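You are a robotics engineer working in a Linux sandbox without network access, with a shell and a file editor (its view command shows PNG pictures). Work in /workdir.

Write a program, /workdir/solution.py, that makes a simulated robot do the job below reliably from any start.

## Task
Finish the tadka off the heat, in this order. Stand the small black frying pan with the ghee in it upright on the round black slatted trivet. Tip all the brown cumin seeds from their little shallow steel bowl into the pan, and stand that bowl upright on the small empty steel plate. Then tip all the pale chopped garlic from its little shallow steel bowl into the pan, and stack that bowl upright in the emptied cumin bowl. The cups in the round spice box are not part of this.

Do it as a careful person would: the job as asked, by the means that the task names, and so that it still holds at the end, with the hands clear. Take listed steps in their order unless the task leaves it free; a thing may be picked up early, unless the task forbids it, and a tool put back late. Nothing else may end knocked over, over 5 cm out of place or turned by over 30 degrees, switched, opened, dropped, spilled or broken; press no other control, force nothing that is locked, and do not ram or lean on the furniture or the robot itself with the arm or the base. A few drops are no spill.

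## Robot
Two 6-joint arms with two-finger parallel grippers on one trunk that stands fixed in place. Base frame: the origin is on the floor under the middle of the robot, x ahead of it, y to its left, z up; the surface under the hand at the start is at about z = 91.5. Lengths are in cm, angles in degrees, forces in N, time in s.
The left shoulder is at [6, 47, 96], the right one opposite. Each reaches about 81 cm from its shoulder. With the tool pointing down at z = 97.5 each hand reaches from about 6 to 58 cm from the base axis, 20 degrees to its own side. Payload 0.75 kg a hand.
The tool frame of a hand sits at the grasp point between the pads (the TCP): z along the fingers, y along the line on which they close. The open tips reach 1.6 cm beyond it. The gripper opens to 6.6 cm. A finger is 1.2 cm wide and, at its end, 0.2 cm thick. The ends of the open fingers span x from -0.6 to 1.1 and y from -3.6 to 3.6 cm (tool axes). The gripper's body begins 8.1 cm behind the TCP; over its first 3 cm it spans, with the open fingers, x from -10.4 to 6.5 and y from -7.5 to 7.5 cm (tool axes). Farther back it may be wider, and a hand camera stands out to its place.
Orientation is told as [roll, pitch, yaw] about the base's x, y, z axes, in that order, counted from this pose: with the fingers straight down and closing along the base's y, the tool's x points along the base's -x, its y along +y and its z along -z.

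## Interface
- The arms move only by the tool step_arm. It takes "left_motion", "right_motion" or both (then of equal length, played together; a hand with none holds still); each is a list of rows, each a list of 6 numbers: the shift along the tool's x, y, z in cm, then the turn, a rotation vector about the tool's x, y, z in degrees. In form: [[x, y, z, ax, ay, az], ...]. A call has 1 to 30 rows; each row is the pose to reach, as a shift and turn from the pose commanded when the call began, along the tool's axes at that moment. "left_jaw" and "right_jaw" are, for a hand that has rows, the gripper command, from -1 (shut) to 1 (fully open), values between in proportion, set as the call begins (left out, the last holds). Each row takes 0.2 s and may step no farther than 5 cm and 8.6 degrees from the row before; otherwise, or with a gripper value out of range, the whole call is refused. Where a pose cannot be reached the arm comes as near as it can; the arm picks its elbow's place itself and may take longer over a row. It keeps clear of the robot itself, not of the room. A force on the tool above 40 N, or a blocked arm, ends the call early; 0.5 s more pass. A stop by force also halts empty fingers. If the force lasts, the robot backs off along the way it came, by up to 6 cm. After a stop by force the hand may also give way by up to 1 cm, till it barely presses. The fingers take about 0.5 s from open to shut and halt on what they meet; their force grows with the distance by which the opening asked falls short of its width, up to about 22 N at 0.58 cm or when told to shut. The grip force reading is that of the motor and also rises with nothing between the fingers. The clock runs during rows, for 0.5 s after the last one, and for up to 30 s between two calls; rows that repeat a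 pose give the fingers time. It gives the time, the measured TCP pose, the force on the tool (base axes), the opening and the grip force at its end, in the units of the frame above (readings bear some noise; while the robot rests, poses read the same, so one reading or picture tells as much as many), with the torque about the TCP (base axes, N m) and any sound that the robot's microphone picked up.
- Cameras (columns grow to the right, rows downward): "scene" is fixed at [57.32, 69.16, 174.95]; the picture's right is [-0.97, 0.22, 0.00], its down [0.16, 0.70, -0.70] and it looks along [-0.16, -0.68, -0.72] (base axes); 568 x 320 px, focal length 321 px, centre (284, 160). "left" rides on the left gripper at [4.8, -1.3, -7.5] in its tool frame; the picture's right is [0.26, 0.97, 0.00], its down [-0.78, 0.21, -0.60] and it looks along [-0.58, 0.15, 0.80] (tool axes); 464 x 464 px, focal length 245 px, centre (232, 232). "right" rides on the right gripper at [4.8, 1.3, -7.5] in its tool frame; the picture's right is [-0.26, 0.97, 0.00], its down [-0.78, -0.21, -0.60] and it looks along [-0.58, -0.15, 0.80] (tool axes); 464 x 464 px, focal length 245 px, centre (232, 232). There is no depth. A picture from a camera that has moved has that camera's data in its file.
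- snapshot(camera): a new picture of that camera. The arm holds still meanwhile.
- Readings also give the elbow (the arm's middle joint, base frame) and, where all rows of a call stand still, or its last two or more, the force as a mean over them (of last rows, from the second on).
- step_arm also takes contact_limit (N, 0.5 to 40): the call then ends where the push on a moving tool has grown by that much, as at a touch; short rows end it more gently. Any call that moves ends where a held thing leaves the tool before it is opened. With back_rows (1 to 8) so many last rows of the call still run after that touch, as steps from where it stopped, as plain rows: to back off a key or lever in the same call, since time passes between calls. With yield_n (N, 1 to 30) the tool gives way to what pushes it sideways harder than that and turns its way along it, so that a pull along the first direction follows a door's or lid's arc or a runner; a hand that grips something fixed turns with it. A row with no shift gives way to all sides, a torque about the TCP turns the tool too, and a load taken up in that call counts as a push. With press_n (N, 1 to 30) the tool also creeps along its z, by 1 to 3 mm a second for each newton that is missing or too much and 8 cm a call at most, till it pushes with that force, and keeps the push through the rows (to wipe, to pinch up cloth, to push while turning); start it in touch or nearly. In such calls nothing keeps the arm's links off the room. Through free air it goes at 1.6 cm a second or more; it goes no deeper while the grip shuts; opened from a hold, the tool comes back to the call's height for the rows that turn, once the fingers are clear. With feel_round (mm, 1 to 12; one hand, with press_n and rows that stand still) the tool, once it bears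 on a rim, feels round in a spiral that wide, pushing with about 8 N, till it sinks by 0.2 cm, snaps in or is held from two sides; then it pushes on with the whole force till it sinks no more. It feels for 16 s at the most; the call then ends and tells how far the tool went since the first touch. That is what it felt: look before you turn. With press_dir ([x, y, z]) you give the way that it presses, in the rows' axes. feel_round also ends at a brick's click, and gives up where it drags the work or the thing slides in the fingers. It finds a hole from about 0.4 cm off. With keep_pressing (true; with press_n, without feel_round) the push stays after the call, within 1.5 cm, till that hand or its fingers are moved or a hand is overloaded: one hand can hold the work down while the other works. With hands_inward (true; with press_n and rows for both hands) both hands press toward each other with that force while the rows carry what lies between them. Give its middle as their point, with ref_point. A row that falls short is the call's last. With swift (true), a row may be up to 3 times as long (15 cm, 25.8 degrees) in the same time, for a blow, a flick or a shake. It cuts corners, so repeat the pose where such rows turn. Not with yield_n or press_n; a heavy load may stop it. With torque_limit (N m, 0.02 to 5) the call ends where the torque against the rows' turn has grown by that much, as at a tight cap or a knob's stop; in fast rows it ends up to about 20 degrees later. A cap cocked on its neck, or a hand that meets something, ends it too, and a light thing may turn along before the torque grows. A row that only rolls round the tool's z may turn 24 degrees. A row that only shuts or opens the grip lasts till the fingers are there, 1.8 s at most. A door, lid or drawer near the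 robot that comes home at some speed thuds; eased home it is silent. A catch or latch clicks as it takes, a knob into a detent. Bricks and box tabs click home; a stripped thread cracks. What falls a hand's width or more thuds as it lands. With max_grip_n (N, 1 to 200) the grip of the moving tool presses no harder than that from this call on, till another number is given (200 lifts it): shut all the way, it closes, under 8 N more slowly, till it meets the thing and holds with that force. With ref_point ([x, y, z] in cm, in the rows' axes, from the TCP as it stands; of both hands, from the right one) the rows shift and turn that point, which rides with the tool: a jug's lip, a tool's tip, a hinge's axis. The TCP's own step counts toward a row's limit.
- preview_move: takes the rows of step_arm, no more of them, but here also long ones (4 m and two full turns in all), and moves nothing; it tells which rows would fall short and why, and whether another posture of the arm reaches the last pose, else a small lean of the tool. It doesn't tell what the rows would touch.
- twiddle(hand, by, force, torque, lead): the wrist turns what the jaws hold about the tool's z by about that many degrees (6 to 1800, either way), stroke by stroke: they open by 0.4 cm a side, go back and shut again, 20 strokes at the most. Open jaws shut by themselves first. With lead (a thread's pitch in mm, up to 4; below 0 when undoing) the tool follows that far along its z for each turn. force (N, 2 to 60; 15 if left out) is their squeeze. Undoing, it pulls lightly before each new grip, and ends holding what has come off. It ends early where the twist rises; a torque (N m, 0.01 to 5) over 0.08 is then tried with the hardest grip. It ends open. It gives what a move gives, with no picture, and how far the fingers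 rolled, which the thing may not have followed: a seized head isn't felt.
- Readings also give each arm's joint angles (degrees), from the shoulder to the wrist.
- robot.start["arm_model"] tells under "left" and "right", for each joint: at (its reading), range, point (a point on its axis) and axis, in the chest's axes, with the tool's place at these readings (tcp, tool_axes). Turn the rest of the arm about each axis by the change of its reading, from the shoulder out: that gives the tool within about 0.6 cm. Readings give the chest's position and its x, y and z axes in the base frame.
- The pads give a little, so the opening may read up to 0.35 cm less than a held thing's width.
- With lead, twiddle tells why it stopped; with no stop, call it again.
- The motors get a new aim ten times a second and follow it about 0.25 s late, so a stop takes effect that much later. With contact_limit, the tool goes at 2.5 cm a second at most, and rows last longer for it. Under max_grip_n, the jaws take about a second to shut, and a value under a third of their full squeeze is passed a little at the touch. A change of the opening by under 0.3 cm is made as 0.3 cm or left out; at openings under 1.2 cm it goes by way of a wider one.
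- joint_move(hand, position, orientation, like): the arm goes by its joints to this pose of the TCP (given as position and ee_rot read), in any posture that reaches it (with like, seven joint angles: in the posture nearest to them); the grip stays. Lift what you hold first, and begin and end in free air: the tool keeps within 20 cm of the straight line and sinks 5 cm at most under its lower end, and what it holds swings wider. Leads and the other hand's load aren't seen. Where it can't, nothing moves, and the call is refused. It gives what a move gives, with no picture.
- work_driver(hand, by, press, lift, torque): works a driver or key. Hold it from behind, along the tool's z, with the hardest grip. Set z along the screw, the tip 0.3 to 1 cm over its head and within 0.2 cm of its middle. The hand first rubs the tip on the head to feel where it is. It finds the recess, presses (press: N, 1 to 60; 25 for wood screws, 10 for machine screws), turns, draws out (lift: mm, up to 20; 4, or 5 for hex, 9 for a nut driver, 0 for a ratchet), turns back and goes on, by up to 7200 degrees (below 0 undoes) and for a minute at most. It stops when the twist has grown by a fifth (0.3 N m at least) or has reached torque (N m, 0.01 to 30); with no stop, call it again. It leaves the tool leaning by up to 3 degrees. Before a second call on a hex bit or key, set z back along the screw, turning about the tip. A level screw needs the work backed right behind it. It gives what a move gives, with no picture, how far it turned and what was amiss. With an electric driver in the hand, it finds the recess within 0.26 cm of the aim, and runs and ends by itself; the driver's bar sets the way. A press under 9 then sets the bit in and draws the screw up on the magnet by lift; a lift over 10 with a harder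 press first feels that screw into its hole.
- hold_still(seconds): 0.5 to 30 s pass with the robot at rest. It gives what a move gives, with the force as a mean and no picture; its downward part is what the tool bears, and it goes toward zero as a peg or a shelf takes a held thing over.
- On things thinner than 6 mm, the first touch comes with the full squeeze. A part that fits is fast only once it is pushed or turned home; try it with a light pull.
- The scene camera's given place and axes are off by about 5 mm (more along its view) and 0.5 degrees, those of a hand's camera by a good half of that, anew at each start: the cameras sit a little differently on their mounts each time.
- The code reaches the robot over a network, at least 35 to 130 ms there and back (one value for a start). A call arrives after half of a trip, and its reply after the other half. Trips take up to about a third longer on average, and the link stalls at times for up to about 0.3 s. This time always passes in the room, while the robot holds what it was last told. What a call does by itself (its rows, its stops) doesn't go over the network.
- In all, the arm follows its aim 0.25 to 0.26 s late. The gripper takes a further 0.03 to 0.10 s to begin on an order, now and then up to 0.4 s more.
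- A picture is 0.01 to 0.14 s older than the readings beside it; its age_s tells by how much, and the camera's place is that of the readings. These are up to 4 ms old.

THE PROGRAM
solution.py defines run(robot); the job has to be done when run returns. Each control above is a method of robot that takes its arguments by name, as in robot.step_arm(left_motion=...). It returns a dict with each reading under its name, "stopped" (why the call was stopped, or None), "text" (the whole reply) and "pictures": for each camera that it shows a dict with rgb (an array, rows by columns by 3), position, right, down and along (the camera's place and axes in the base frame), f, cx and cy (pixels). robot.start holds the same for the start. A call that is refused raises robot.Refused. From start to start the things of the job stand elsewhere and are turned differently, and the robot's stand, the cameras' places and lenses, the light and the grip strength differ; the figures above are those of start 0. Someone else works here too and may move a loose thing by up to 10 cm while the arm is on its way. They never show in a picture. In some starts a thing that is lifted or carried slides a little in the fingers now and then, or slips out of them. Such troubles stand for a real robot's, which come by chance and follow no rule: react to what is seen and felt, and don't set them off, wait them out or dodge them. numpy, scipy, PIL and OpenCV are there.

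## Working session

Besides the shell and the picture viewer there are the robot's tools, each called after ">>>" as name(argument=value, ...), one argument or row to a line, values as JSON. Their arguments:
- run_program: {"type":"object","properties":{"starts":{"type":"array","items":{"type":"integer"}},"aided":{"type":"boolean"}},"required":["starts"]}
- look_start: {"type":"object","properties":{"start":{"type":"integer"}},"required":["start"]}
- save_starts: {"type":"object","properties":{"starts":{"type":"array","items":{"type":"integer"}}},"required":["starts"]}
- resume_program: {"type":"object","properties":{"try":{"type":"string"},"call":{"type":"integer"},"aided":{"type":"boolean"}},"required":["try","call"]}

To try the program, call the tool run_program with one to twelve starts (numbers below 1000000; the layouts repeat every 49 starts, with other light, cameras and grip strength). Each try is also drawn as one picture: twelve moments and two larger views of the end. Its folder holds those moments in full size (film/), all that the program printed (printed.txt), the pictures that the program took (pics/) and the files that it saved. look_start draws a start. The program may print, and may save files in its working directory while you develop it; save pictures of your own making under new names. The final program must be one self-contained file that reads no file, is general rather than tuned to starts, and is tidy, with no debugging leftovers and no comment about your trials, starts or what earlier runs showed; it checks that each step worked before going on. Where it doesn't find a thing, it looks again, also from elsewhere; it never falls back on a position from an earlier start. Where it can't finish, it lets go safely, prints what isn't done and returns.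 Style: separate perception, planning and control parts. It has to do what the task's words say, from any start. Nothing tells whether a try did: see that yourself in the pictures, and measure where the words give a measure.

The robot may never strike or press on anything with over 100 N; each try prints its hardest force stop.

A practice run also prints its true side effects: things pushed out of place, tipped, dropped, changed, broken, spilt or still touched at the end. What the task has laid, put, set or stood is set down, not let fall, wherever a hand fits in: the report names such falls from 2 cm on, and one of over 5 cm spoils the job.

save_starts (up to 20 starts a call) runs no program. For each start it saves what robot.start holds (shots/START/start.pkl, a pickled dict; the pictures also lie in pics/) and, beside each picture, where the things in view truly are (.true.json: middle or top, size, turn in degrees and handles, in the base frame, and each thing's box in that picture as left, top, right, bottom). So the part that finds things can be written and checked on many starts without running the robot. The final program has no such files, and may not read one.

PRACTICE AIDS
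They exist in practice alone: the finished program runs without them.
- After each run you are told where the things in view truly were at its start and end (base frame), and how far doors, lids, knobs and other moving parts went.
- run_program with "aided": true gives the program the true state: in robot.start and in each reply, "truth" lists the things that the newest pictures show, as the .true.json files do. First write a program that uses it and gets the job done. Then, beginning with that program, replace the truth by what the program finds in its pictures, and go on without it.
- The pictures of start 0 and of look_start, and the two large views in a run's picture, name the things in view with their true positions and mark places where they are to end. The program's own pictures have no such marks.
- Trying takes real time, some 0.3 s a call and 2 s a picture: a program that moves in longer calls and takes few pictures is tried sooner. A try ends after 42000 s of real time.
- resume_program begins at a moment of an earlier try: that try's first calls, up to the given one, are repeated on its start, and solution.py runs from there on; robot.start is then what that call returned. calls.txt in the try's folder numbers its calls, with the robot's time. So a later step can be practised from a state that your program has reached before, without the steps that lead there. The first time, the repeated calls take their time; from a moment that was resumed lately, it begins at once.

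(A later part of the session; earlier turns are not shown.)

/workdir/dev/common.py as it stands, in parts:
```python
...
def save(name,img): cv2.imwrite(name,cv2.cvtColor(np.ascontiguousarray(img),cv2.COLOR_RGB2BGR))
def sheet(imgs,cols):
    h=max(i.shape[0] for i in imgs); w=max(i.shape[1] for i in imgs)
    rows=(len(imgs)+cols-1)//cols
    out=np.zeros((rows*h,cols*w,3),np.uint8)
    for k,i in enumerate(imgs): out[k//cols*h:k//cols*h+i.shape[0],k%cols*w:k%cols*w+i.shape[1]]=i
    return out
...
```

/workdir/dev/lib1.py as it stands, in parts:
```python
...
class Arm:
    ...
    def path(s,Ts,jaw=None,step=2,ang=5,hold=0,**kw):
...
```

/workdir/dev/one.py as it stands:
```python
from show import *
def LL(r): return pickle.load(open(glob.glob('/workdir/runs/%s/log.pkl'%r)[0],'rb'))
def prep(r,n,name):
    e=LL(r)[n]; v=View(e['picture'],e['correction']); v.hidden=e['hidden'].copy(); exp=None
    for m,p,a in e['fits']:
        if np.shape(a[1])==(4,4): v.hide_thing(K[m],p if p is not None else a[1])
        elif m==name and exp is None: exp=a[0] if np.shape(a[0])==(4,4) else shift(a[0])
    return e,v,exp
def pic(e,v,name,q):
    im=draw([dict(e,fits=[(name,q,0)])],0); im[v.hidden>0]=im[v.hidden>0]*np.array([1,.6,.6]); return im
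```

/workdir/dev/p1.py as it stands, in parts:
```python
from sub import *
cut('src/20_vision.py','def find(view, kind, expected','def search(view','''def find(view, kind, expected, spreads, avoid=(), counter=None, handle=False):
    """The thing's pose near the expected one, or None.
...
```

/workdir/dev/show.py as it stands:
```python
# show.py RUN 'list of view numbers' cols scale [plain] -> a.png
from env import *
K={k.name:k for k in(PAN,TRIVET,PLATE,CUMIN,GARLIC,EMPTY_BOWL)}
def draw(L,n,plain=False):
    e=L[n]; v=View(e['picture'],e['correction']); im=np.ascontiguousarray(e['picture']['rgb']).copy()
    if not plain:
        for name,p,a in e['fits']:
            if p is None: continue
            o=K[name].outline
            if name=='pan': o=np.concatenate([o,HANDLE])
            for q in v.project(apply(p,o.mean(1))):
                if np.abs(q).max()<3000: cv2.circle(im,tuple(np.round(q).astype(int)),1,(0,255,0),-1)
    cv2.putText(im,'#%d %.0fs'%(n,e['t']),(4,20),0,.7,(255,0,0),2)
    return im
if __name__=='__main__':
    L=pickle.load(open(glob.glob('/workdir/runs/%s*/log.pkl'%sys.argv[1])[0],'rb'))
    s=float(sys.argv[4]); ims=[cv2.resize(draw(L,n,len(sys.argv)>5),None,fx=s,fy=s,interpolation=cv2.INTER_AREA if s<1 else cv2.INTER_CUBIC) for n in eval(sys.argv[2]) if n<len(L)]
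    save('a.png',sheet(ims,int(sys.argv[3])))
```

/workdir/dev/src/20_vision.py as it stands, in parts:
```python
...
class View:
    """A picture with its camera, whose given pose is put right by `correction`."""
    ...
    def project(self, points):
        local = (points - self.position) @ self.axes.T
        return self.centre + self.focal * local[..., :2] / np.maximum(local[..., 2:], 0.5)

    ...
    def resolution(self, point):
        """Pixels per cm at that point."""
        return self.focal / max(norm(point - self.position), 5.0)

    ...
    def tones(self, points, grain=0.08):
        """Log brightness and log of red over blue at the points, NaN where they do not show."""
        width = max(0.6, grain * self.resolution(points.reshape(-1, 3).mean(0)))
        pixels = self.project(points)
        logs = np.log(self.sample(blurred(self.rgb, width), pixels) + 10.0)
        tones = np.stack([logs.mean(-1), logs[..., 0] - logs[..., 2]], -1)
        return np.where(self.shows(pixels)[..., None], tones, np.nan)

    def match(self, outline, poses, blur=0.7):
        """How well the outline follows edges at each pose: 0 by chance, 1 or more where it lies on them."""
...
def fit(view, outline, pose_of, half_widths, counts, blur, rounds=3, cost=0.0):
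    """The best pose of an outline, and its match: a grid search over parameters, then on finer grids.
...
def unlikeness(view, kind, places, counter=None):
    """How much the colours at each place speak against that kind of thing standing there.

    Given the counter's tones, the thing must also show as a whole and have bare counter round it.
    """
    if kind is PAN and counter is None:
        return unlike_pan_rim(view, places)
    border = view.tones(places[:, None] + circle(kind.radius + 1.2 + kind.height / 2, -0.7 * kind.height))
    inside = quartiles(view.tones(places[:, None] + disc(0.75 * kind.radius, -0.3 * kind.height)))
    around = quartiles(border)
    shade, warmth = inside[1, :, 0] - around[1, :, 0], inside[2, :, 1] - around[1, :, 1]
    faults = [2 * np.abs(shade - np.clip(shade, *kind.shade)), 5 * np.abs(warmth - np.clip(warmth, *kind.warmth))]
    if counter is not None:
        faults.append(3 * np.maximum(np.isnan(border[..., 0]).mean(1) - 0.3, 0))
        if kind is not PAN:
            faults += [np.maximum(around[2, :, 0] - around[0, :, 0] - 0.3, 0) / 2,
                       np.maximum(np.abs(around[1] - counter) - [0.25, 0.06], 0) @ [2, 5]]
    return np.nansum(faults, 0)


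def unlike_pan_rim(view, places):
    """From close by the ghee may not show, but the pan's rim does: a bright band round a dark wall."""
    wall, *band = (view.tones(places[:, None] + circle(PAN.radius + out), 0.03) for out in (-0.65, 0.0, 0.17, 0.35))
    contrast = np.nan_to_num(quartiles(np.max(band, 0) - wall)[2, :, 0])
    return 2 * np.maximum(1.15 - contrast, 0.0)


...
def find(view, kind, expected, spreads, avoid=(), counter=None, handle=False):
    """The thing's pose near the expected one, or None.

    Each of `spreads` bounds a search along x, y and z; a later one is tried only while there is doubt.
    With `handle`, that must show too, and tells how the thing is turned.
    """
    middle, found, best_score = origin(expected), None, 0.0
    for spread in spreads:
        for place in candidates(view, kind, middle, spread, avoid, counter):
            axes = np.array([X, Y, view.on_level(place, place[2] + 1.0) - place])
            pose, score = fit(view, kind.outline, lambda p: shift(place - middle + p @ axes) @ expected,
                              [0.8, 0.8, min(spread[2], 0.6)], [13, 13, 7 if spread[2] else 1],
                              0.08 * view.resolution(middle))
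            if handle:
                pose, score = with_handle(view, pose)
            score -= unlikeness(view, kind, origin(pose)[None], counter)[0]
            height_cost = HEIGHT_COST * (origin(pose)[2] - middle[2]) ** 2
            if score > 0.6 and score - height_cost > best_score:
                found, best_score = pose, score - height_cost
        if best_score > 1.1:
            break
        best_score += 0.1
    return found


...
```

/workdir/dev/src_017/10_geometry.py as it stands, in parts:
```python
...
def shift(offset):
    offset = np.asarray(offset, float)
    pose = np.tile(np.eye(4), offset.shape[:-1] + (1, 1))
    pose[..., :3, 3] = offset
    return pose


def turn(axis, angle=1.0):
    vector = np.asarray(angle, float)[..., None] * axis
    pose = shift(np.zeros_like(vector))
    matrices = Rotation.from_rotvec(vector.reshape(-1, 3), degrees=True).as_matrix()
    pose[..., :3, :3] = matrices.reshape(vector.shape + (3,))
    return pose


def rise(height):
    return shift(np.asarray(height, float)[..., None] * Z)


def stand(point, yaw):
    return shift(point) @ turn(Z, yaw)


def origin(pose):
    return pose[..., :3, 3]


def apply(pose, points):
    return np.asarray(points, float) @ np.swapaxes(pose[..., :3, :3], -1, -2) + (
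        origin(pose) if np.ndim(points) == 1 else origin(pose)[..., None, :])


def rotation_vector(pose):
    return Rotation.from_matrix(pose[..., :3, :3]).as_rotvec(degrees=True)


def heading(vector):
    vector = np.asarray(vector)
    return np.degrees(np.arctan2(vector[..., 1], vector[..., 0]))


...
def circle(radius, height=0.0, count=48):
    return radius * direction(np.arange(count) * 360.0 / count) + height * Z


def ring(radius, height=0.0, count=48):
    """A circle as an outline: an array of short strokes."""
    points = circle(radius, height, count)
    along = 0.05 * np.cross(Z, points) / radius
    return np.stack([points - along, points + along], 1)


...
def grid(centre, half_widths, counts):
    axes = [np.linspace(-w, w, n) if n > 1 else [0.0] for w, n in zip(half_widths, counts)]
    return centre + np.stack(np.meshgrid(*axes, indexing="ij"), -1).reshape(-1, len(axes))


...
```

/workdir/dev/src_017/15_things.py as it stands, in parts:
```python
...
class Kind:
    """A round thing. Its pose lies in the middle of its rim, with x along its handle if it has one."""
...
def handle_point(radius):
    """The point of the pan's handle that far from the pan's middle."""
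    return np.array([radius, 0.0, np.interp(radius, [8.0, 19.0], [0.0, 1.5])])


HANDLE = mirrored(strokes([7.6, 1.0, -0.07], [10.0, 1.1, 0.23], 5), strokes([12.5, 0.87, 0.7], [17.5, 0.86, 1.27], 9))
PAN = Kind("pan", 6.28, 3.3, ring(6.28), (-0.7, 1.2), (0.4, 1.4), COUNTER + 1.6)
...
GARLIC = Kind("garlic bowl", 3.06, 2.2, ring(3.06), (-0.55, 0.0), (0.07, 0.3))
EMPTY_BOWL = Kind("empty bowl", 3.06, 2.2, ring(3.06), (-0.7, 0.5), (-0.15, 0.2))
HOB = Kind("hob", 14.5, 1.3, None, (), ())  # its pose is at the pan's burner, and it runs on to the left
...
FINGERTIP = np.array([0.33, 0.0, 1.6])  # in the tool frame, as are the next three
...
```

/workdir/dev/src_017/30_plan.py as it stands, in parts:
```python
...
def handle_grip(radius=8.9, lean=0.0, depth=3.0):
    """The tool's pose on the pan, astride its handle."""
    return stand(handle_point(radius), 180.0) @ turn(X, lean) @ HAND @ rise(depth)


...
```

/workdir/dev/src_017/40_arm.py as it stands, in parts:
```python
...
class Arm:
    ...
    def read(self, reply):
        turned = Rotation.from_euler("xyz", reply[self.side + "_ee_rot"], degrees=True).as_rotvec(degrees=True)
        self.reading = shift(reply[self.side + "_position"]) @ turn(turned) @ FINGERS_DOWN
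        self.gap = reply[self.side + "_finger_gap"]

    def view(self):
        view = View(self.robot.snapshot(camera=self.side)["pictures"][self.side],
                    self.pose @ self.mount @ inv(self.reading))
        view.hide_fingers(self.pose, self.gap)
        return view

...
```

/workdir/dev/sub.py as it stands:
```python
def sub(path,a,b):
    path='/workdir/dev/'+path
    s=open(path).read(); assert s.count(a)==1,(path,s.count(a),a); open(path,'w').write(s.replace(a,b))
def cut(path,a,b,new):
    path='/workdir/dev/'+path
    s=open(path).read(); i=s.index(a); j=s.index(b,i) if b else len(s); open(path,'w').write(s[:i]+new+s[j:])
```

View /workdir/dev/a.png

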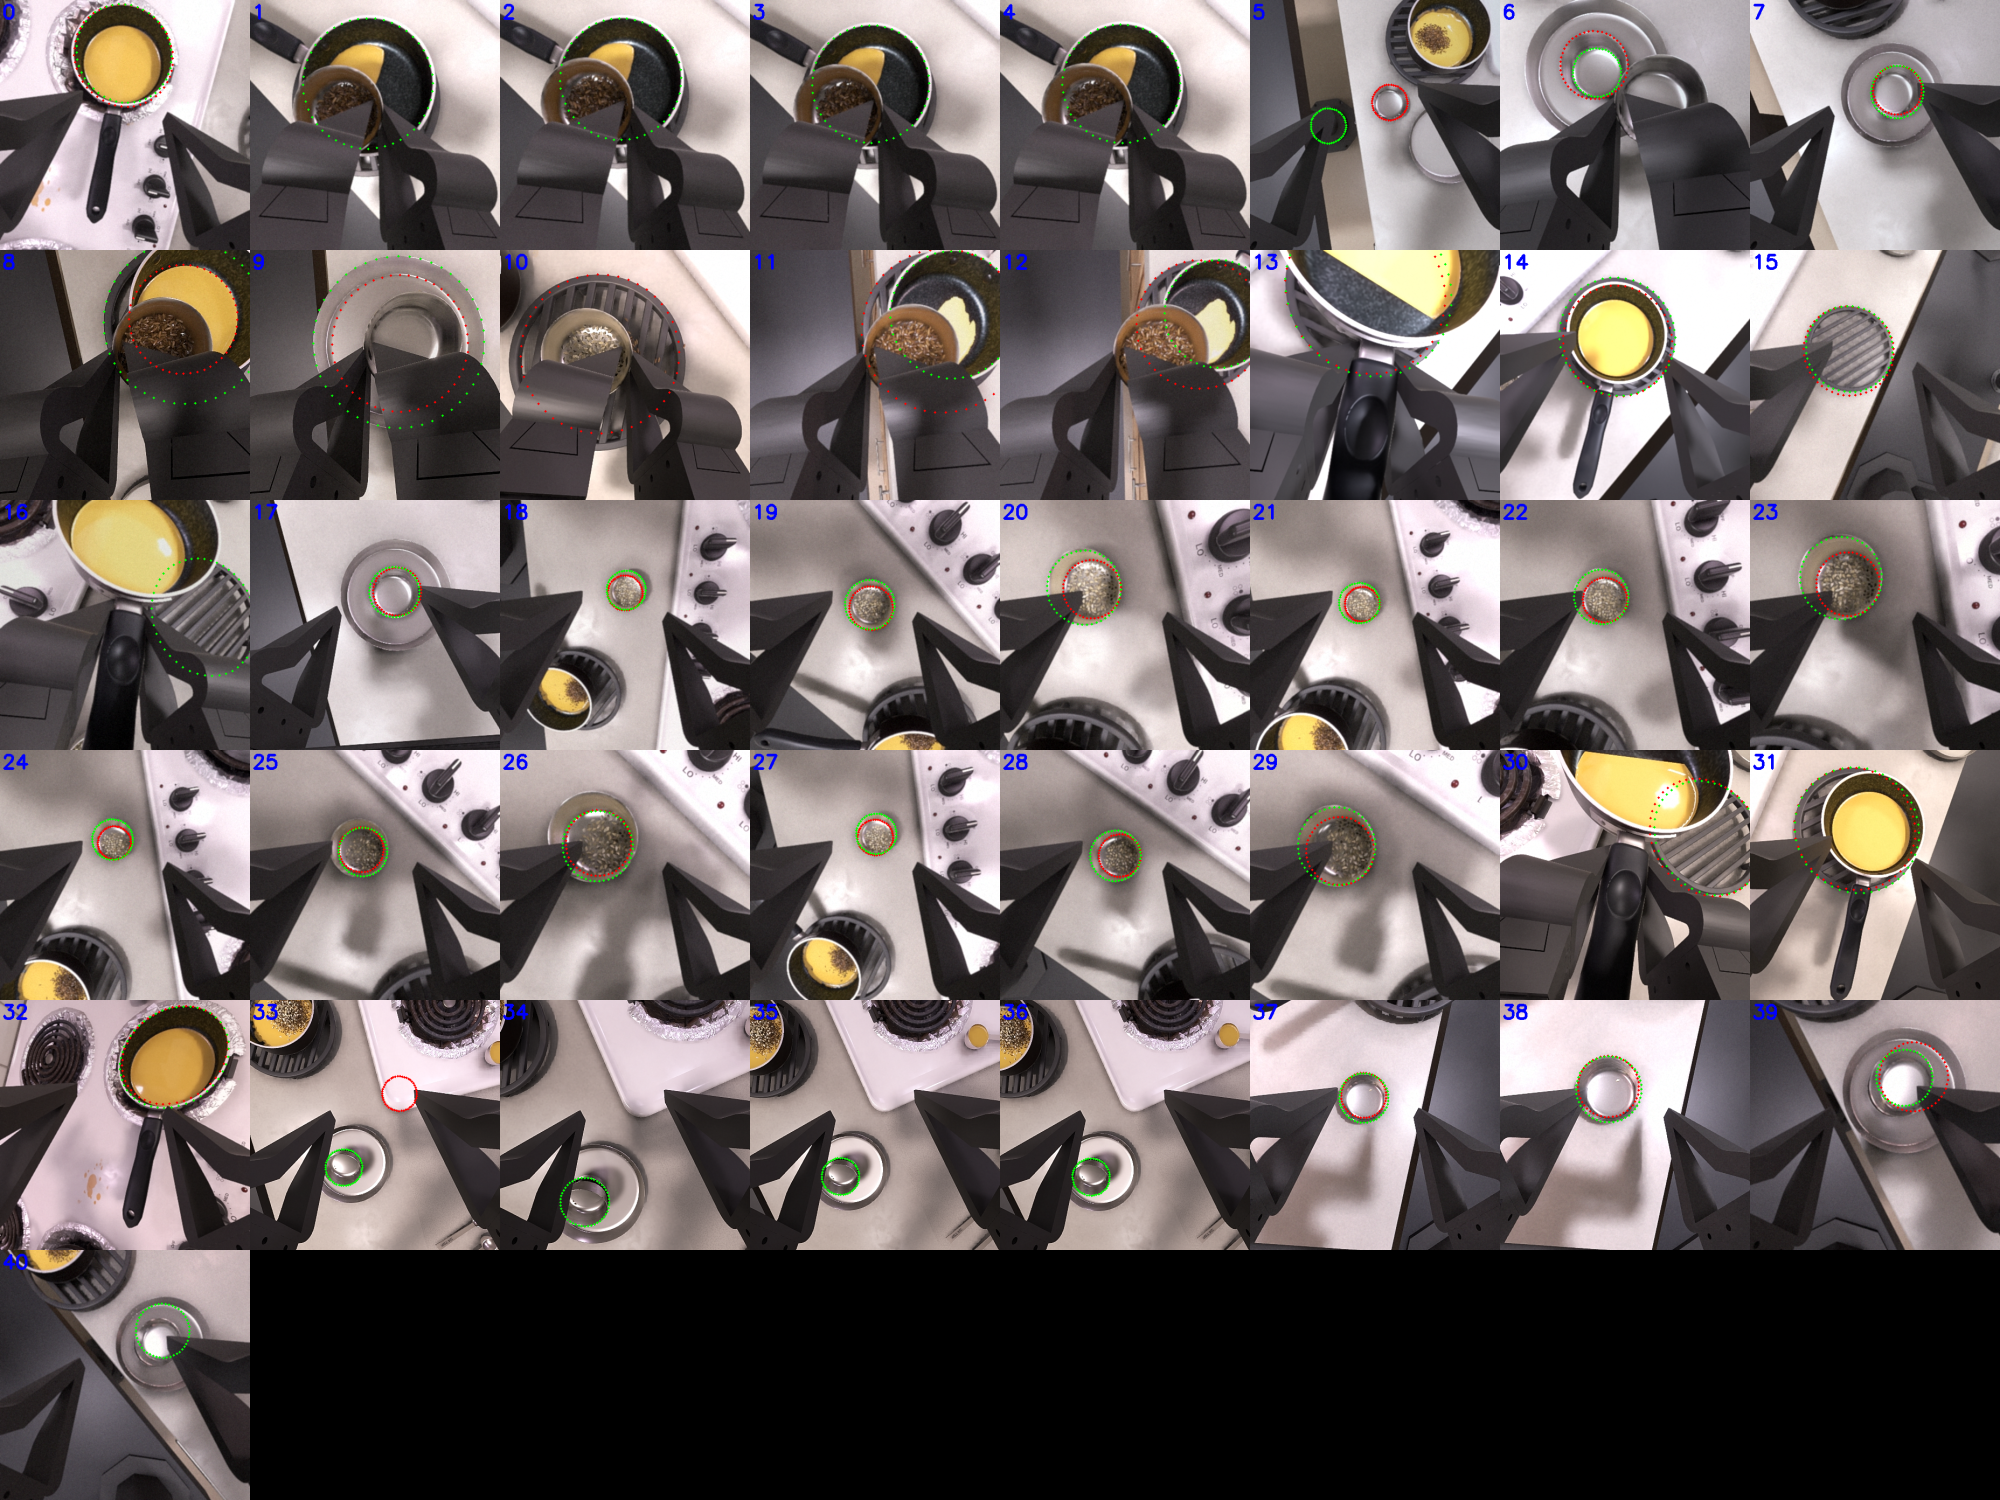

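```bash
cd /workdir/dev; cat > t2.py <<'E'
from one import *
import os
rs=np.arange(1.6,2.8,.06); ds=np.arange(1.0,2.5,.15)
acc={}
for r in [os.path.basename(x) for x in sorted(glob.glob('/workdir/runs/01[267]*'))]:
    for n,e in enumerate(LL(r)):
        if 'side' not in e: continue
        for m,p,a in e['fits']:
            if 'bowl' in m and p is not None and np.shape(a[1])!=(4,4):
                v=View(e['picture'],e['correction']); v.hidden=e['hidden']
                sc=v.match(K[m].outline,p[None])[0]
                if sc>1.15:
                    M=np.array([v.match(ring(q),p@rise(-ds),1.0) for q in rs]); acc.setdefault(m,[]).append(M)
for m,A in acc.items():
    M=np.mean(A,0); i,j=np.unravel_index(M.argmax(),M.shape); print(m,len(A),'best r %.2f d %.2f match %.2f'%(rs[i],ds[j],M[i,j]),'q',np.percentile(np.array(A)[:,i,j],[10,50,90])); print(M[:,j]); print(M[i])
E
python t2.py
```

```text
cumin bowl 72 best r 2.74 d 1.45 match 0.64 q [0.52 0.63 0.77]
[0.01 0.01 0.03 0.05 0.08 0.1  0.13 0.16 0.19 0.2  0.2  0.19 0.19 0.2  0.23 0.29 0.36 0.44 0.54 0.64]
[0.55 0.59 0.62 0.64 0.63 0.62 0.61 0.59 0.57 0.55]
garlic bowl 32 best r 2.74 d 2.05 match 0.66 q [0.56 0.64 0.77]
[0.05 0.05 0.05 0.05 0.06 0.08 0.11 0.16 0.21 0.26 0.29 0.3  0.32 0.37 0.43 0.49 0.54 0.58 0.62 0.66]
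[0.5  0.54 0.58 0.61 0.63 0.64 0.65 0.66 0.65 0.63]
empty bowl 11 best r 2.44 d 1.45 match 0.91 q [0.8  0.91 0.98]
[0.02 0.04 0.07 0.12 0.18 0.24 0.29 0.33 0.38 0.43 0.5  0.59 0.71 0.84 0.91 0.86 0.71 0.58 0.49 0.43]
[0.69 0.76 0.86 0.91 0.87 0.79 0.74 0.7  0.66 0.63]
```

```bash
cd /workdir/dev; cat > t3.py <<'E'
from one import *
import os, multiprocessing as mp
def job(r):
    out=[]
    for n,e in enumerate(LL(r)):
        if 'side' not in e: continue
        fs=[f for f in e['fits'] if f[0]=='empty bowl' and np.shape(f[2][1])!=(4,4) and f[2][1][0] in(2,12)]
        if not fs: continue
        if r in('017_start26',) and n>75 or r=='017_start34' and n>59: continue
        _,v,exp=prep(r,n,'empty bowl'); row=[]
        for k in KS:
            a=find(v,k,exp,[[2.5,2.5,3.2]]); b=find(v,k,exp,[[12,12,2.5]],[origin(exp)])
            s=lambda p:0 if p is None else v.match(k.outline,p[None])[0]-unlikeness(v,k,origin(p)[None])[0]
            row.append((a,s(a),s(b)))
        out.append((r,n,exp,row))
    return out
KS=[EMPTY_BOWL]+[Kind('empty bowl',3.06,2.2,np.concatenate([ring(3.06),ring(2.44,-1.45,c)]),EMPTY_BOWL.shade,EMPTY_BOWL.warmth) for c in(24,)]
res=sum(mp.Pool(2).map(job,[os.path.basename(x) for x in sorted(glob.glob('/workdir/runs/01[267]*'))],1),[]); ims=[]
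for r,n,exp,row in res:
    print(len(ims),r[:3]+r[9:],n,' | '.join('%5.1f s%.2f ph%.2f'%(-9 if a is None else origin(a)[2]-origin(exp)[2],s,b) for a,s,b in row))
    e=LL(r)[n]; v=View(e['picture'],e['correction']); im=np.ascontiguousarray(e['picture']['rgb']).copy(); p=row[-1][0] if row[-1][0] is not None else exp
    c=v.project(origin(p)).astype(int); q=int(v.resolution(origin(p))*4.6); S=180
    im=cv2.resize(np.pad(im,((200,200),(200,200),(0,0)))[c[1]+200-q:c[1]+200+q,c[0]+200-q:c[0]+200+q],(S,S),interpolation=cv2.INTER_CUBIC)
    for (a,_,_),col,k in zip(row,((255,0,0),(0,255,0)),(0,1)):
        if a is not None:
            for u in v.project(apply(a,circle(3.06)[k::4])): cv2.circle(im,tuple(np.round((u+.5-c+q)*S/2/q-.5).astype(int)),1,col,-1)
    cv2.putText(im,str(len(ims)),(2,16),0,.6,(0,0,255),2); ims.append(im)
save('a.png',sheet(ims,11))
E
OMP_NUM_THREADS=1 python t3.py | paste - - | cut -c1-160
```

```text
0 0121 27   0.5 s0.85 ph0.00 |  -0.1 s0.90 ph0.00	1 0121 28  -0.7 s0.96 ph0.00 |  -0.7 s0.98 ph0.00
2 0121 29   0.2 s1.02 ph0.00 |   0.1 s0.96 ph0.00	3 0121 30   0.0 s0.98 ph0.00 |   0.0 s1.02 ph0.00
4 0121 31  -1.1 s0.90 ph0.00 |   0.0 s0.97 ph0.00	5 0121 32   0.9 s0.97 ph0.63 |   0.9 s0.93 ph0.00
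6 0121 33   0.3 s0.89 ph0.00 |   0.2 s0.92 ph0.00	7 0121 34  -0.3 s0.97 ph0.00 |  -0.2 s1.00 ph0.00
8 0121 35   0.0 s1.00 ph0.00 |   0.0 s0.94 ph0.00	9 0121 39  -0.8 s0.84 ph0.00 |  -0.3 s0.91 ph0.00
10 01216 26  -0.3 s1.01 ph0.79 |  -0.2 s1.04 ph0.75	11 01216 40  -0.2 s1.03 ph0.94 |  -0.2 s1.05 ph0.66
12 01216 41   0.0 s1.05 ph0.98 |   0.0 s1.08 ph0.71	13 01216 42  -0.1 s1.03 ph1.07 |  -0.1 s1.00 ph0.94
14 01216 44   0.8 s1.08 ph0.69 |   0.8 s1.03 ph0.00	15 01216 46   0.4 s1.03 ph0.91 |   0.4 s0.94 ph0.80
16 01219 33  -0.2 s0.91 ph0.78 |  -0.1 s0.92 ph0.00	17 01219 34  -0.1 s1.04 ph0.66 |  -0.0 s1.03 ph0.00
18 01219 35   0.1 s1.16 ph0.72 |   0.1 s1.08 ph0.69	19 01219 39  -0.2 s0.83 ph0.00 |   0.1 s0.93 ph0.00
20 01219 50   0.0 s1.09 ph0.98 |   0.0 s1.05 ph0.00	21 01219 51   0.1 s1.13 ph0.93 |   0.1 s1.12 ph0.61
22 01219 52  -0.1 s1.12 ph0.66 |  -0.1 s1.04 ph0.67	23 01219 54  -3.4 s1.11 ph0.63 |   1.0 s0.90 ph0.00
24 01219 56   0.2 s0.90 ph0.00 |  -0.0 s0.81 ph0.00	25 0124 30   0.3 s1.11 ph0.62 |   0.3 s1.10 ph0.00
26 0124 31  -0.3 s1.12 ph0.00 |  -0.2 s1.09 ph0.00	27 0124 32   0.2 s1.18 ph0.62 |   0.2 s1.13 ph0.00
28 0124 35  -0.1 s0.92 ph0.00 |   0.0 s1.00 ph0.00	29 0124 46  -0.0 s1.07 ph0.65 |   0.0 s1.09 ph0.00
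30 0124 47  -0.0 s1.14 ph0.00 |  -0.0 s1.11 ph0.00	31 0124 48   0.0 s1.15 ph0.79 |   0.1 s1.08 ph0.00
32 0124 50   0.1 s0.96 ph0.69 |  -0.1 s0.97 ph0.00	33 0124 52  -0.4 s0.94 ph0.00 |   0.0 s0.95 ph0.00
34 01619 37  -0.5 s0.83 ph1.05 |  -0.2 s0.91 ph0.00	35 01619 38  -0.1 s1.05 ph0.68 |  -0.2 s1.00 ph0.00
36 01619 39   0.1 s1.09 ph0.80 |   0.1 s1.03 ph0.70	37 01619 43  -1.2 s0.83 ph0.00 |  -0.2 s0.91 ph0.00
38 01619 52   0.0 s0.89 ph0.96 |   0.0 s0.90 ph0.66	39 01619 53   0.0 s1.00 ph0.68 |   0.0 s0.99 ph0.62
40 01619 54  -0.2 s0.96 ph0.69 |  -0.1 s0.91 ph0.65	41 01619 56  -3.7 s1.18 ph0.00 |   1.3 s0.90 ph0.00
42 01619 58  -0.1 s0.87 ph0.00 |  -0.3 s0.84 ph0.00	43 01623 23  -0.3 s0.94 ph0.62 |  -0.3 s0.97 ph0.00
44 01623 31   0.4 s0.98 ph0.00 |   0.0 s0.95 ph0.00	45 01623 33   0.1 s1.14 ph0.00 |   0.1 s0.99 ph0.00
46 01634 22  -0.2 s0.75 ph0.00 |  -0.2 s0.83 ph0.00	47 0164 28   0.2 s0.95 ph0.00 |   0.3 s1.01 ph0.00
48 0164 29  -0.1 s1.11 ph0.00 |  -0.1 s1.09 ph0.00	49 0164 30   0.2 s0.61 ph1.21 |  -9.0 s0.00 ph1.07
50 0164 31   0.1 s1.16 ph0.00 |   0.1 s1.12 ph0.00	51 0164 32  -0.2 s1.04 ph0.00 |  -0.2 s1.05 ph0.00
52 0164 33   0.0 s1.16 ph0.68 |   0.1 s1.04 ph0.00	53 0164 36  -0.1 s0.94 ph0.00 |  -0.0 s1.01 ph0.00
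54 0164 45   0.2 s1.10 ph0.00 |   0.2 s1.12 ph0.00	55 0164 46  -0.2 s1.17 ph0.00 |  -0.1 s1.15 ph0.00
56 0164 47   0.1 s1.17 ph0.66 |   0.1 s1.07 ph0.00	57 0164 49  -0.3 s0.92 ph0.80 |  -0.2 s0.96 ph0.00
58 0164 51   0.5 s0.83 ph0.00 |   0.2 s0.92 ph0.00	59 0171 41  -0.2 s0.97 ph0.00 |  -0.2 s0.98 ph0.00
60 0171 42  -0.9 s0.84 ph0.00 |   0.1 s0.87 ph0.00	61 0171 43   1.0 s1.04 ph0.64 |   1.0 s1.01 ph0.00
62 0171 44   0.4 s0.81 ph0.00 |  -0.0 s0.86 ph0.00	63 0171 45  -0.6 s0.86 ph0.00 |  -0.6 s0.90 ph0.00
64 0171 46   0.2 s1.04 ph0.00 |   0.2 s1.01 ph0.00	65 0171 51  -0.1 s0.83 ph0.00 |  -0.1 s0.93 ph0.00
66 01723 39  -0.6 s0.81 ph0.00 |  -0.3 s0.91 ph0.00	67 01723 49   0.7 s1.09 ph0.72 |   0.8 s1.05 ph0.00
68 01723 50  -0.8 s0.91 ph0.00 |  -0.5 s0.92 ph0.00	69 01723 52  -0.1 s1.12 ph0.00 |  -0.1 s1.02 ph0.00
70 01726 51  -0.1 s1.16 ph0.65 |  -0.1 s1.14 ph0.00	71 01726 52   0.0 s1.00 ph0.80 |   0.1 s1.04 ph0.76
72 01726 53  -0.1 s1.15 ph0.00 |  -0.1 s1.08 ph0.00	73 01726 58  -1.2 s0.84 ph0.90 |  -0.0 s0.97 ph0.87
74 01726 68   0.0 s1.13 ph0.75 |   0.0 s1.10 ph0.75	75 01726 69  -0.2 s1.09 ph0.76 |  -0.2 s1.08 ph0.74
76 01726 70   0.1 s1.11 ph0.00 |   0.1 s1.07 ph0.00	77 01726 72   0.0 s1.04 ph0.84 |   0.0 s0.96 ph0.00
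78 01726 73  -0.3 s1.04 ph0.87 |  -0.3 s1.02 ph0.00	79 01726 75   0.3 s0.99 ph1.02 |  -0.0 s0.82 ph0.83
80 01734 34  -0.8 s0.72 ph0.00 |   0.0 s0.79 ph0.00	81 01734 44  -1.2 s1.11 ph0.00 |   0.9 s1.12 ph0.00
82 01734 45   1.9 s1.28 ph0.00 |   1.9 s1.25 ph0.00	83 01734 46   1.5 s1.30 ph0.00 |   1.5 s1.21 ph0.00
84 01734 49  -0.3 s0.92 ph0.00 |  -0.2 s0.96 ph0.00	85 01734 50   0.2 s0.98 ph0.00 |   0.2 s1.04 ph0.00
86 01734 51  -0.8 s1.03 ph0.96 |   0.0 s1.09 ph0.00	87 01734 52   0.8 s0.84 ph0.00 |   0.8 s0.91 ph0.00
88 01734 53   0.3 s0.86 ph0.00 |   0.3 s0.94 ph0.00	89 01734 54  -0.4 s1.10 ph0.73 |  -0.2 s1.10 ph0.67
90 01734 56   0.7 s1.31 ph0.70 |   0.6 s1.20 ph0.00	91 01734 57  -0.2 s1.21 ph0.00 |  -0.2 s1.13 ph0.00
92 01734 59   0.2 s0.77 ph0.75 |  -0.3 s0.66 ph0.00	
```

View /workdir/dev/a.png

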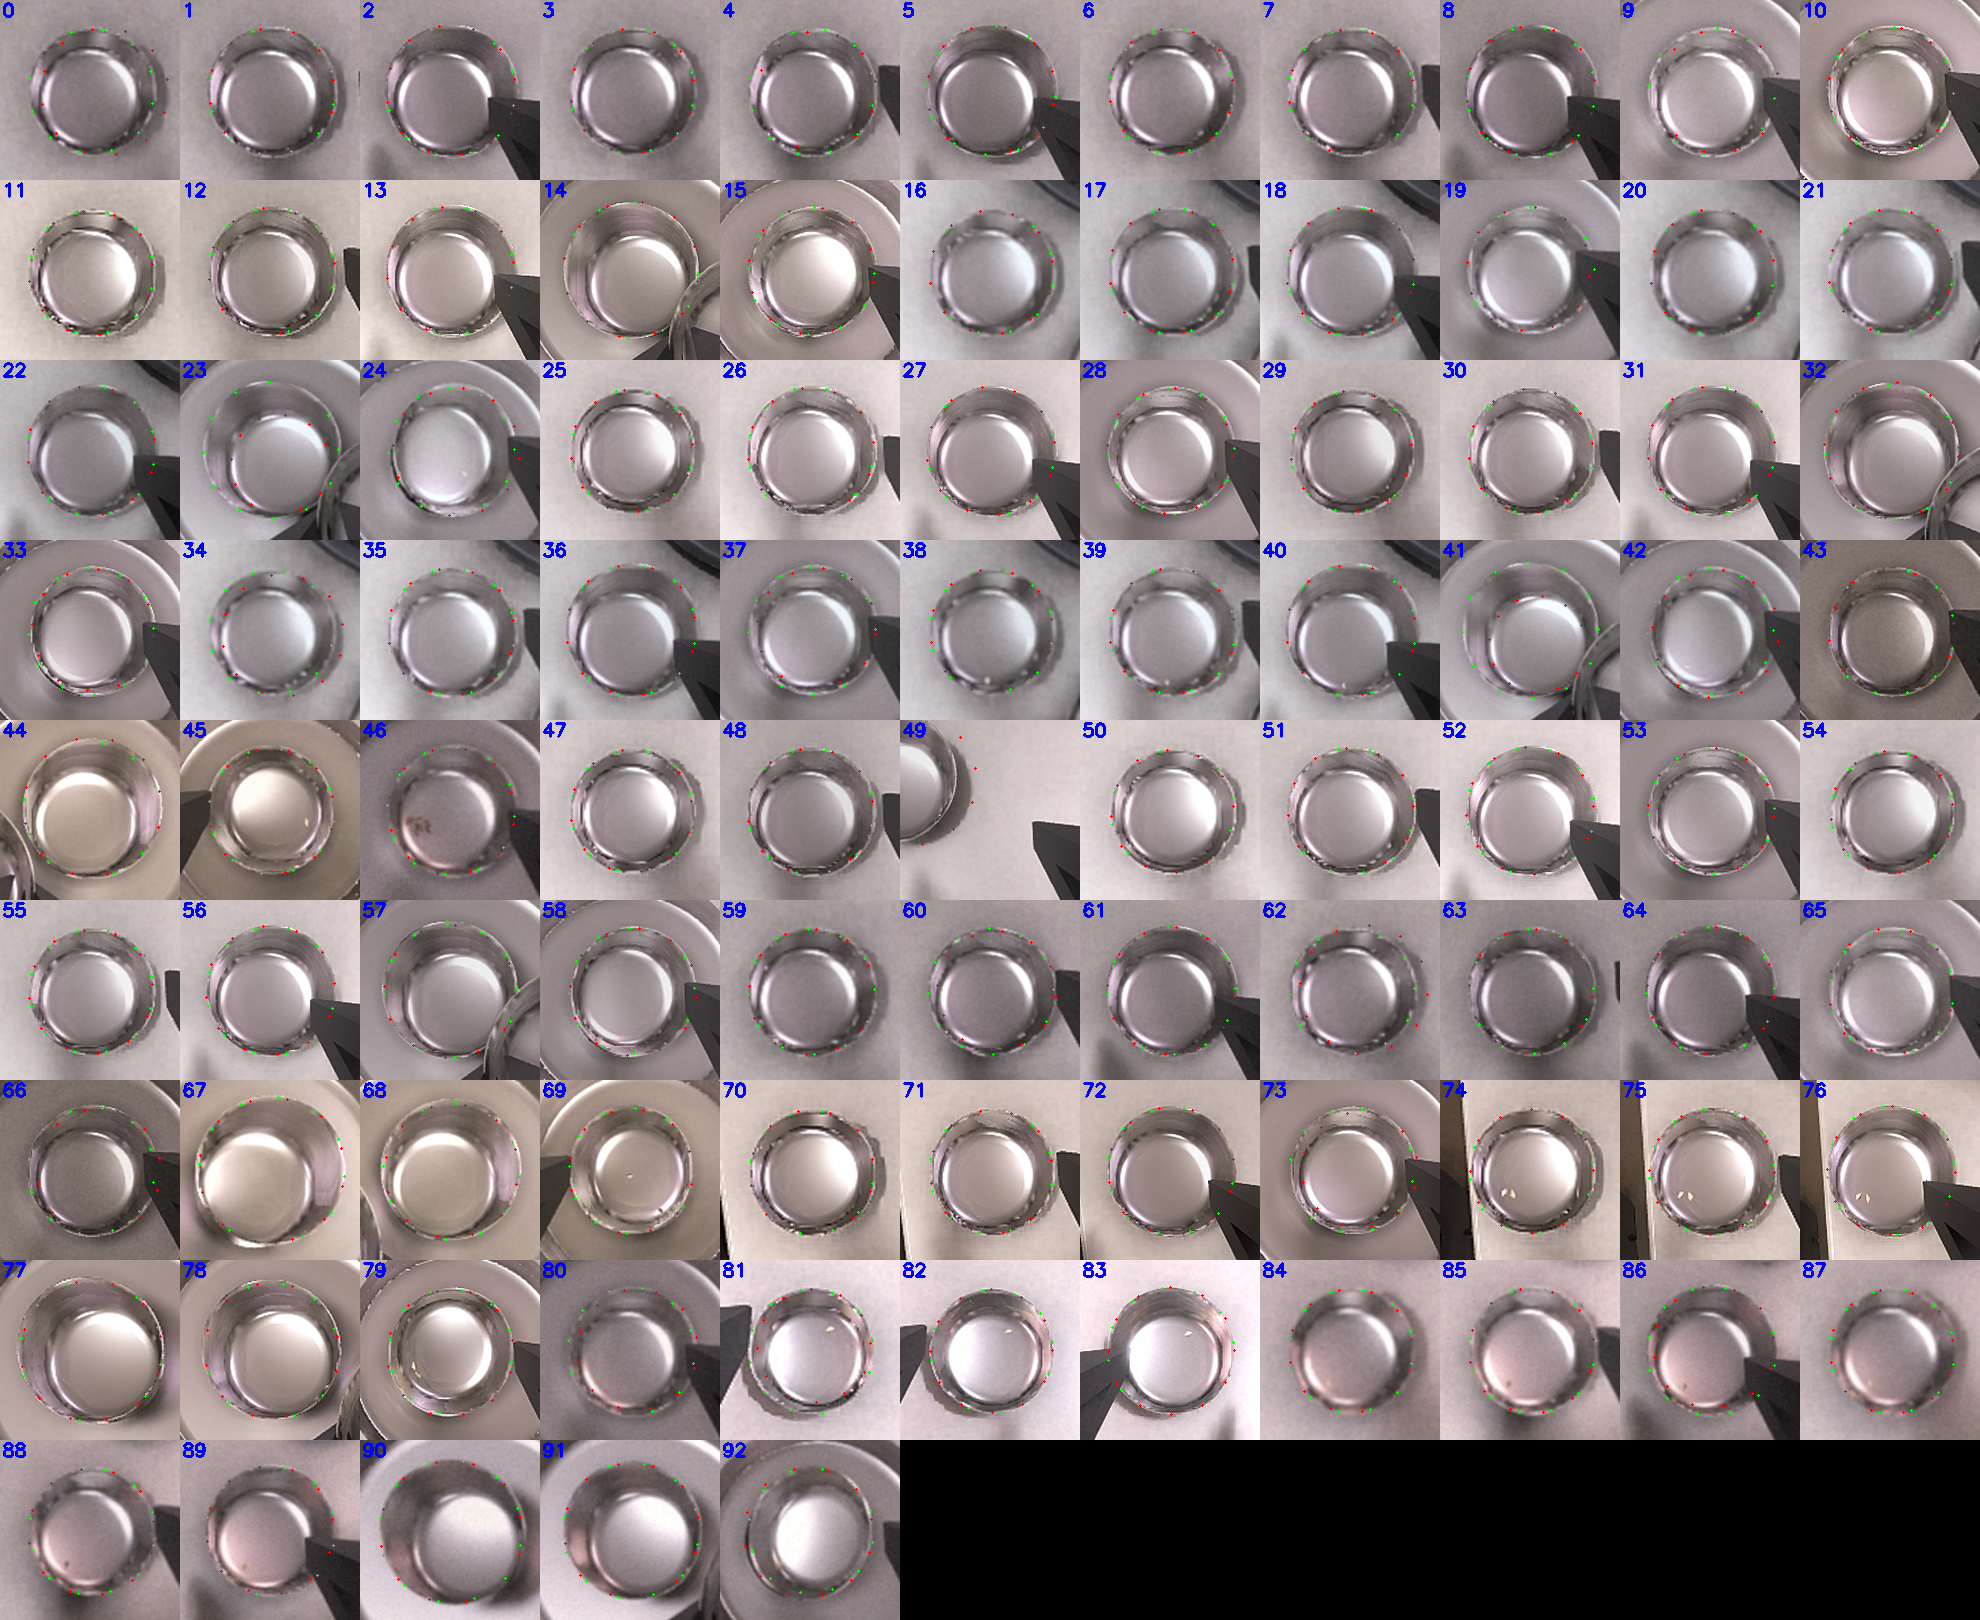

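```bash
cd /workdir/dev; cat > p2.py <<'E'
from sub import *
sub('src/15_things.py','''EMPTY_BOWL = Kind("empty bowl", 3.06, 2.2, ring(3.06), (-0.7, 0.5), (-0.15, 0.2))''','''EMPTY_BOWL = Kind("empty bowl", 3.06, 2.2, np.concatenate([ring(3.06), ring(2.44, -1.45, 24)]),
                  (-0.7, 0.5), (-0.15, 0.2))''')
sub('src/20_vision.py','''        if best_score > 1.1:
            break
        best_score += 0.1''','''        if best_score > 1.0:
            break
        best_score += 0.2''')
E
python p2.py; cat > t4.py <<'E'
from one import *
import os,re
ims=[]
for d in sorted(glob.glob('/workdir/runs/01[267]*')):
    r=os.path.basename(d); L=LL(r)
    for n in map(int,re.findall(r'food #(\d+)',open(d+'/dev.txt').read())):
      for m in (n,):
        e=L[m]; v=View(e['picture'],e['correction']); v.hidden=e['hidden'].copy()
        f=[x for x in e['fits'] if np.shape(x[2][1])==(4,4)]
        if not f: continue
        p=f[0][1] if f[0][1] is not None else f[0][2][1]
        floor = grid(0.0, [2.3, 2.3, 0.0], [31, 31, 1]); floor = apply(p, floor[norm(floor, axis=1) < 2.3] - 1.9 * Z)
        fine=v.tones(floor,0.04); w=fine[:,1]-v.tones(floor,0.6)[:,1]; w=w[np.isfinite(w)]
        print(len(ims),r,m,f[0][0][:3],len(w),(w>.06).mean().round(3),(w>.1).mean().round(3))
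        c=v.project(origin(p)).astype(int); q=int(v.resolution(origin(p))*3.8); S=220
        im=cv2.resize(np.pad(e['picture']['rgb'],((200,200),(200,200),(0,0)))[c[1]+200-q:c[1]+200+q,c[0]+200-q:c[0]+200+q],(S,S),interpolation=cv2.INTER_CUBIC)
        cv2.putText(im,str(len(ims)),(2,16),0,.6,(0,0,255),2); ims.append(im)
save('a.png',sheet(ims,8))
E
python t4.py | paste - -
```

```text
0 016_start19 35 cum 312 0.0 0.0	1 016_start19 50 gar 279 0.0 0.0
2 016_start23 19 cum 279 0.0 0.0	3 016_start23 30 gar 273 0.0 0.0
4 016_start34 19 cum 204 0.0 0.0	5 016_start4 26 cum 443 0.0 0.0
6 016_start4 43 gar 359 0.0 0.0	7 017_start1 39 cum 366 0.0 0.0
8 017_start23 35 cum 241 0.0 0.0	9 017_start23 48 gar 285 0.0 0.0
10 017_start26 49 cum 341 0.021 0.0	11 017_start26 66 gar 292 0.0 0.0
12 017_start34 30 cum 209 0.0 0.0	13 017_start34 42 gar 345 0.0 0.0
```

View /workdir/dev/a.png

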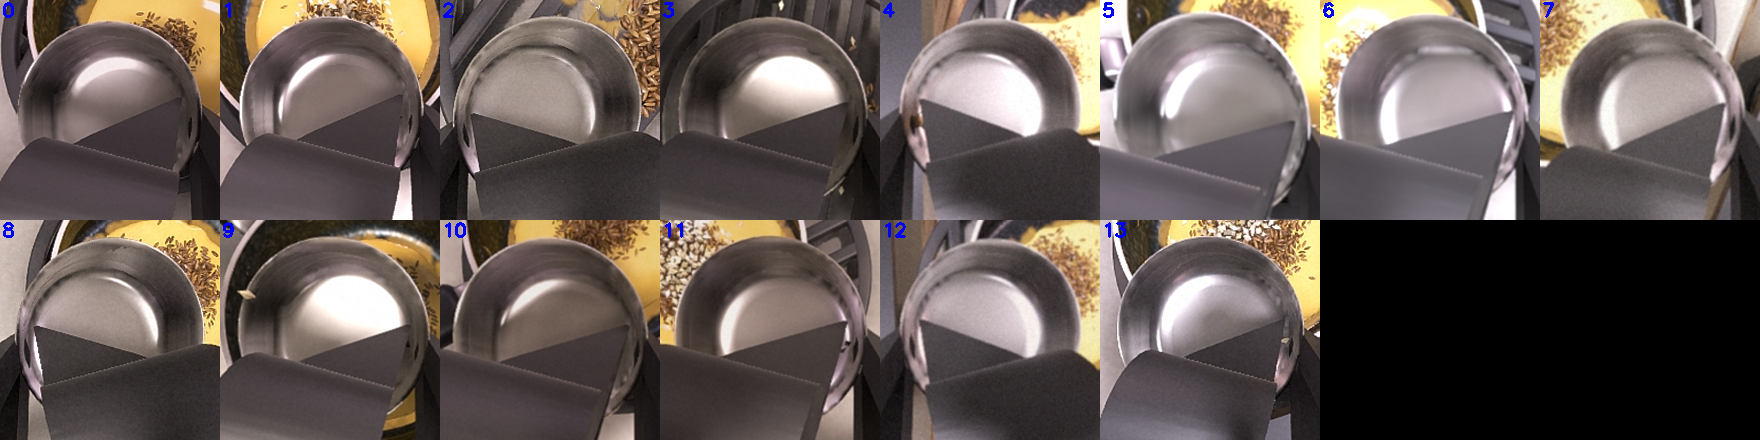

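```bash
cd /workdir/dev; cat > p3.py <<'E'
from sub import *
V='src/20_vision.py'
sub(V,'return unlike_pan_rim(view, places)','return unlike_pan_rim(view, shift(places))')
sub(V,'def unlike_pan_rim(view, places):','def unlike_pan_rim(view, poses):')
sub(V,'(view.tones(places[:, None] + circle(PAN.radius + out), 0.03) for out in (-0.65, 0.0, 0.17, 0.35))','(view.tones(apply(poses, circle(PAN.radius + out)), 0.03) for out in (-0.65, 0.0, 0.17, 0.35))')
E
python p3.py; cat > t5.py <<'E'
from one import *
import os,re
def variants(view,tool,expected):
    pads = tool @ shift(FINGERTIP * [1, 1, 0.4]); pads = stand(origin(pads), heading(pads[:3, 1]) - 90.0)
    def pose_of(p): return pads @ shift(p[:, :3]) @ turn(p[:, 3:] @ [X, Y]) @ inv(pads) @ expected
    o=np.concatenate([PAN.outline, HANDLE])
    yield fit(view,o,pose_of,[1.0,.25,.9,4,14],[7,3,7,3,13],4.0,4,cost=.06)
    yield fit(view,o,pose_of,[1.2,.4,1.5,3,16],[9,3,11,3,17],3.0,4,cost=np.array([.06,.06,.08,.06,.06]))
ims=[]
for d in sorted(glob.glob('/workdir/runs/01[267]*')):
    r=os.path.basename(d); L=LL(r); first=True
    for n,e in enumerate(L):
        f=[x for x in e['fits'] if x[0]=='pan' and np.shape(x[2][1])==(4,4)]
        if not f: first=True; continue
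        if not first: continue
        first=False
        v=View(e['picture'],e['correction']); v.hidden=e['hidden'].copy(); tool,exp=f[0][2]
        s=''
        for p,m in variants(v,tool,exp):
            dd=handle_grip()@inv(tool)@p; pad=apply(dd,handle_point(8.9))-handle_point(8.9)
            s+=' | m%.2f r%.2f v%.2f %s %s t%.0f'%(m,v.match(PAN.outline,p[None])[0],unlike_pan_rim(v,p[None])[0],pad.round(1),rotation_vector(dd)[:2].round(0),np.degrees(np.arccos(p[2,2])))
        print(r[:3]+r[9:],n,s,'true',e['truth']['small frying pan']['tilt'])
        if m<1.5 or 'm1.2' in s or 'm0.' in s: ims.append(pic(e,v,'pan',p))
save('a.png',sheet(ims[:4],4))
E
python t5.py
```

```text
0121 9  | m1.37 r1.60 v0.00 [ 0.2 -0.2 -0.2] [ 2. -0.] t3 | m1.17 r1.12 v0.00 [ 0.2 -0.1  0.4] [ 1. -8.] t8 true 0
01216 13  | m1.51 r1.56 v0.00 [-0.   0.1 -0.2] [0. 1.] t1 | m1.51 r1.55 v0.00 [-0.1  0.1 -0.2] [0. 1.] t1 true 0
01219 15  | m1.51 r1.74 v0.00 [-0.2 -0.1  1. ] [-2. -8.] t9 | m1.53 r1.76 v0.00 [-0.2 -0.1  1. ] [-2. -8.] t9 true 8
0124 12  | m1.21 r1.69 v0.00 [-0.1 -0.2  1.1] [-0. -6.] t7 | m1.24 r1.65 v0.00 [-0.1 -0.2  1.2] [ 1. -8.] t9 true 6
0161 12  | m1.39 r1.38 v0.00 [ 0.  -0.   0.1] [ 1. -2.] t2 | m1.38 r1.38 v0.00 [ 0.  -0.   0.1] [ 1. -2.] t2 true 1
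01619 12  | m1.34 r1.36 v0.00 [ 0.1 -0.  -0.4] [-3. -3.] t4 | m1.30 r1.27 v0.00 [ 0.1 -0.  -0.3] [-2. -4.] t5 true 1
01619 21  | m1.56 r1.68 v0.00 [-0.3 -0.2  0.4] [ -1. -12.] t13 | m1.58 r1.71 v0.00 [-0.3 -0.2  0.4] [ -1. -12.] t13 true 12
01623 10  | m1.52 r1.74 v0.00 [-0.1  0.1  0.4] [  1. -10.] t10 | m1.33 r1.47 v0.00 [-0.   0.1  0.7] [ -0. -10.] t10 true 8
01626 16  | m1.52 r1.75 v0.00 [-0.3 -0.1  0.6] [  1. -10.] t11 | m1.52 r1.74 v0.00 [-0.3 -0.1  0.6] [  1. -10.] t11 true 9
01634 9  | m1.34 r1.70 v0.00 [ 0.2 -0.2  0. ] [ 1. -2.] t3 | m1.31 r1.36 v0.00 [ 0.2 -0.2  0.3] [ 1. -5.] t5 true 4
0164 12  | m0.96 r1.16 v0.00 [ 0.2 -0.1  0.5] [ 2. -6.] t7 | m1.36 r1.72 v0.00 [ 0.  -0.   1.1] [-1. -8.] t8 true 6
0171 9  | m1.54 r1.57 v0.00 [-0.3  0.   0.1] [  0. -11.] t11 | m1.54 r1.58 v0.00 [-0.3  0.   0.1] [  0. -11.] t11 true 8
0171 21  | m1.26 r1.26 v0.00 [-0.4  0.1 -0. ] [ -5. -12.] t13 | m1.19 r1.19 v0.00 [-0.4  0.1 -0. ] [ -4. -13.] t14 true 0
01723 13  | m1.54 r1.72 v0.00 [-0.2  0.1  0.6] [-0. -9.] t10 | m1.49 r1.69 v0.00 [-0.2  0.1  0.5] [-1. -9.] t9 true 9
01723 22  | m1.28 r1.40 v0.00 [-0.4  0.1  0.4] [  1. -11.] t11 | m1.27 r1.39 v0.00 [-0.3  0.2  0.3] [-1. -9.] t9 true 7
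01726 13  | m1.36 r1.69 v0.00 [-0.2 -0.   0.7] [ 0. -8.] t8 | m1.35 r1.68 v0.00 [-0.2 -0.   0.7] [ 0. -8.] t8 true 7
01726 22  | m1.38 r1.75 v0.00 [-0.3 -0.   0.8] [ 0. -9.] t9 | m1.38 r1.74 v0.00 [-0.3 -0.   0.8] [ 0. -9.] t9 true 7
01726 32  | m1.52 r1.61 v0.00 [-0.3  0.   0.3] [ -1. -11.] t12 | m1.40 r1.48 v0.00 [-0.3  0.1  0.2] [ -0. -11.] t12 true 12
01734 9  | m1.55 r1.61 v0.00 [ 0.4 -0.  -0.9] [1. 1.] t1 | m1.55 r1.62 v0.00 [ 0.4 -0.  -0.9] [1. 1.] t1 true 1
01734 18  | m1.54 r1.63 v0.00 [-0.4 -0.1  0.1] [  1. -12.] t12 | m1.56 r1.64 v0.00 [-0.4 -0.1  0.1] [  1. -12.] t12 true 11
```

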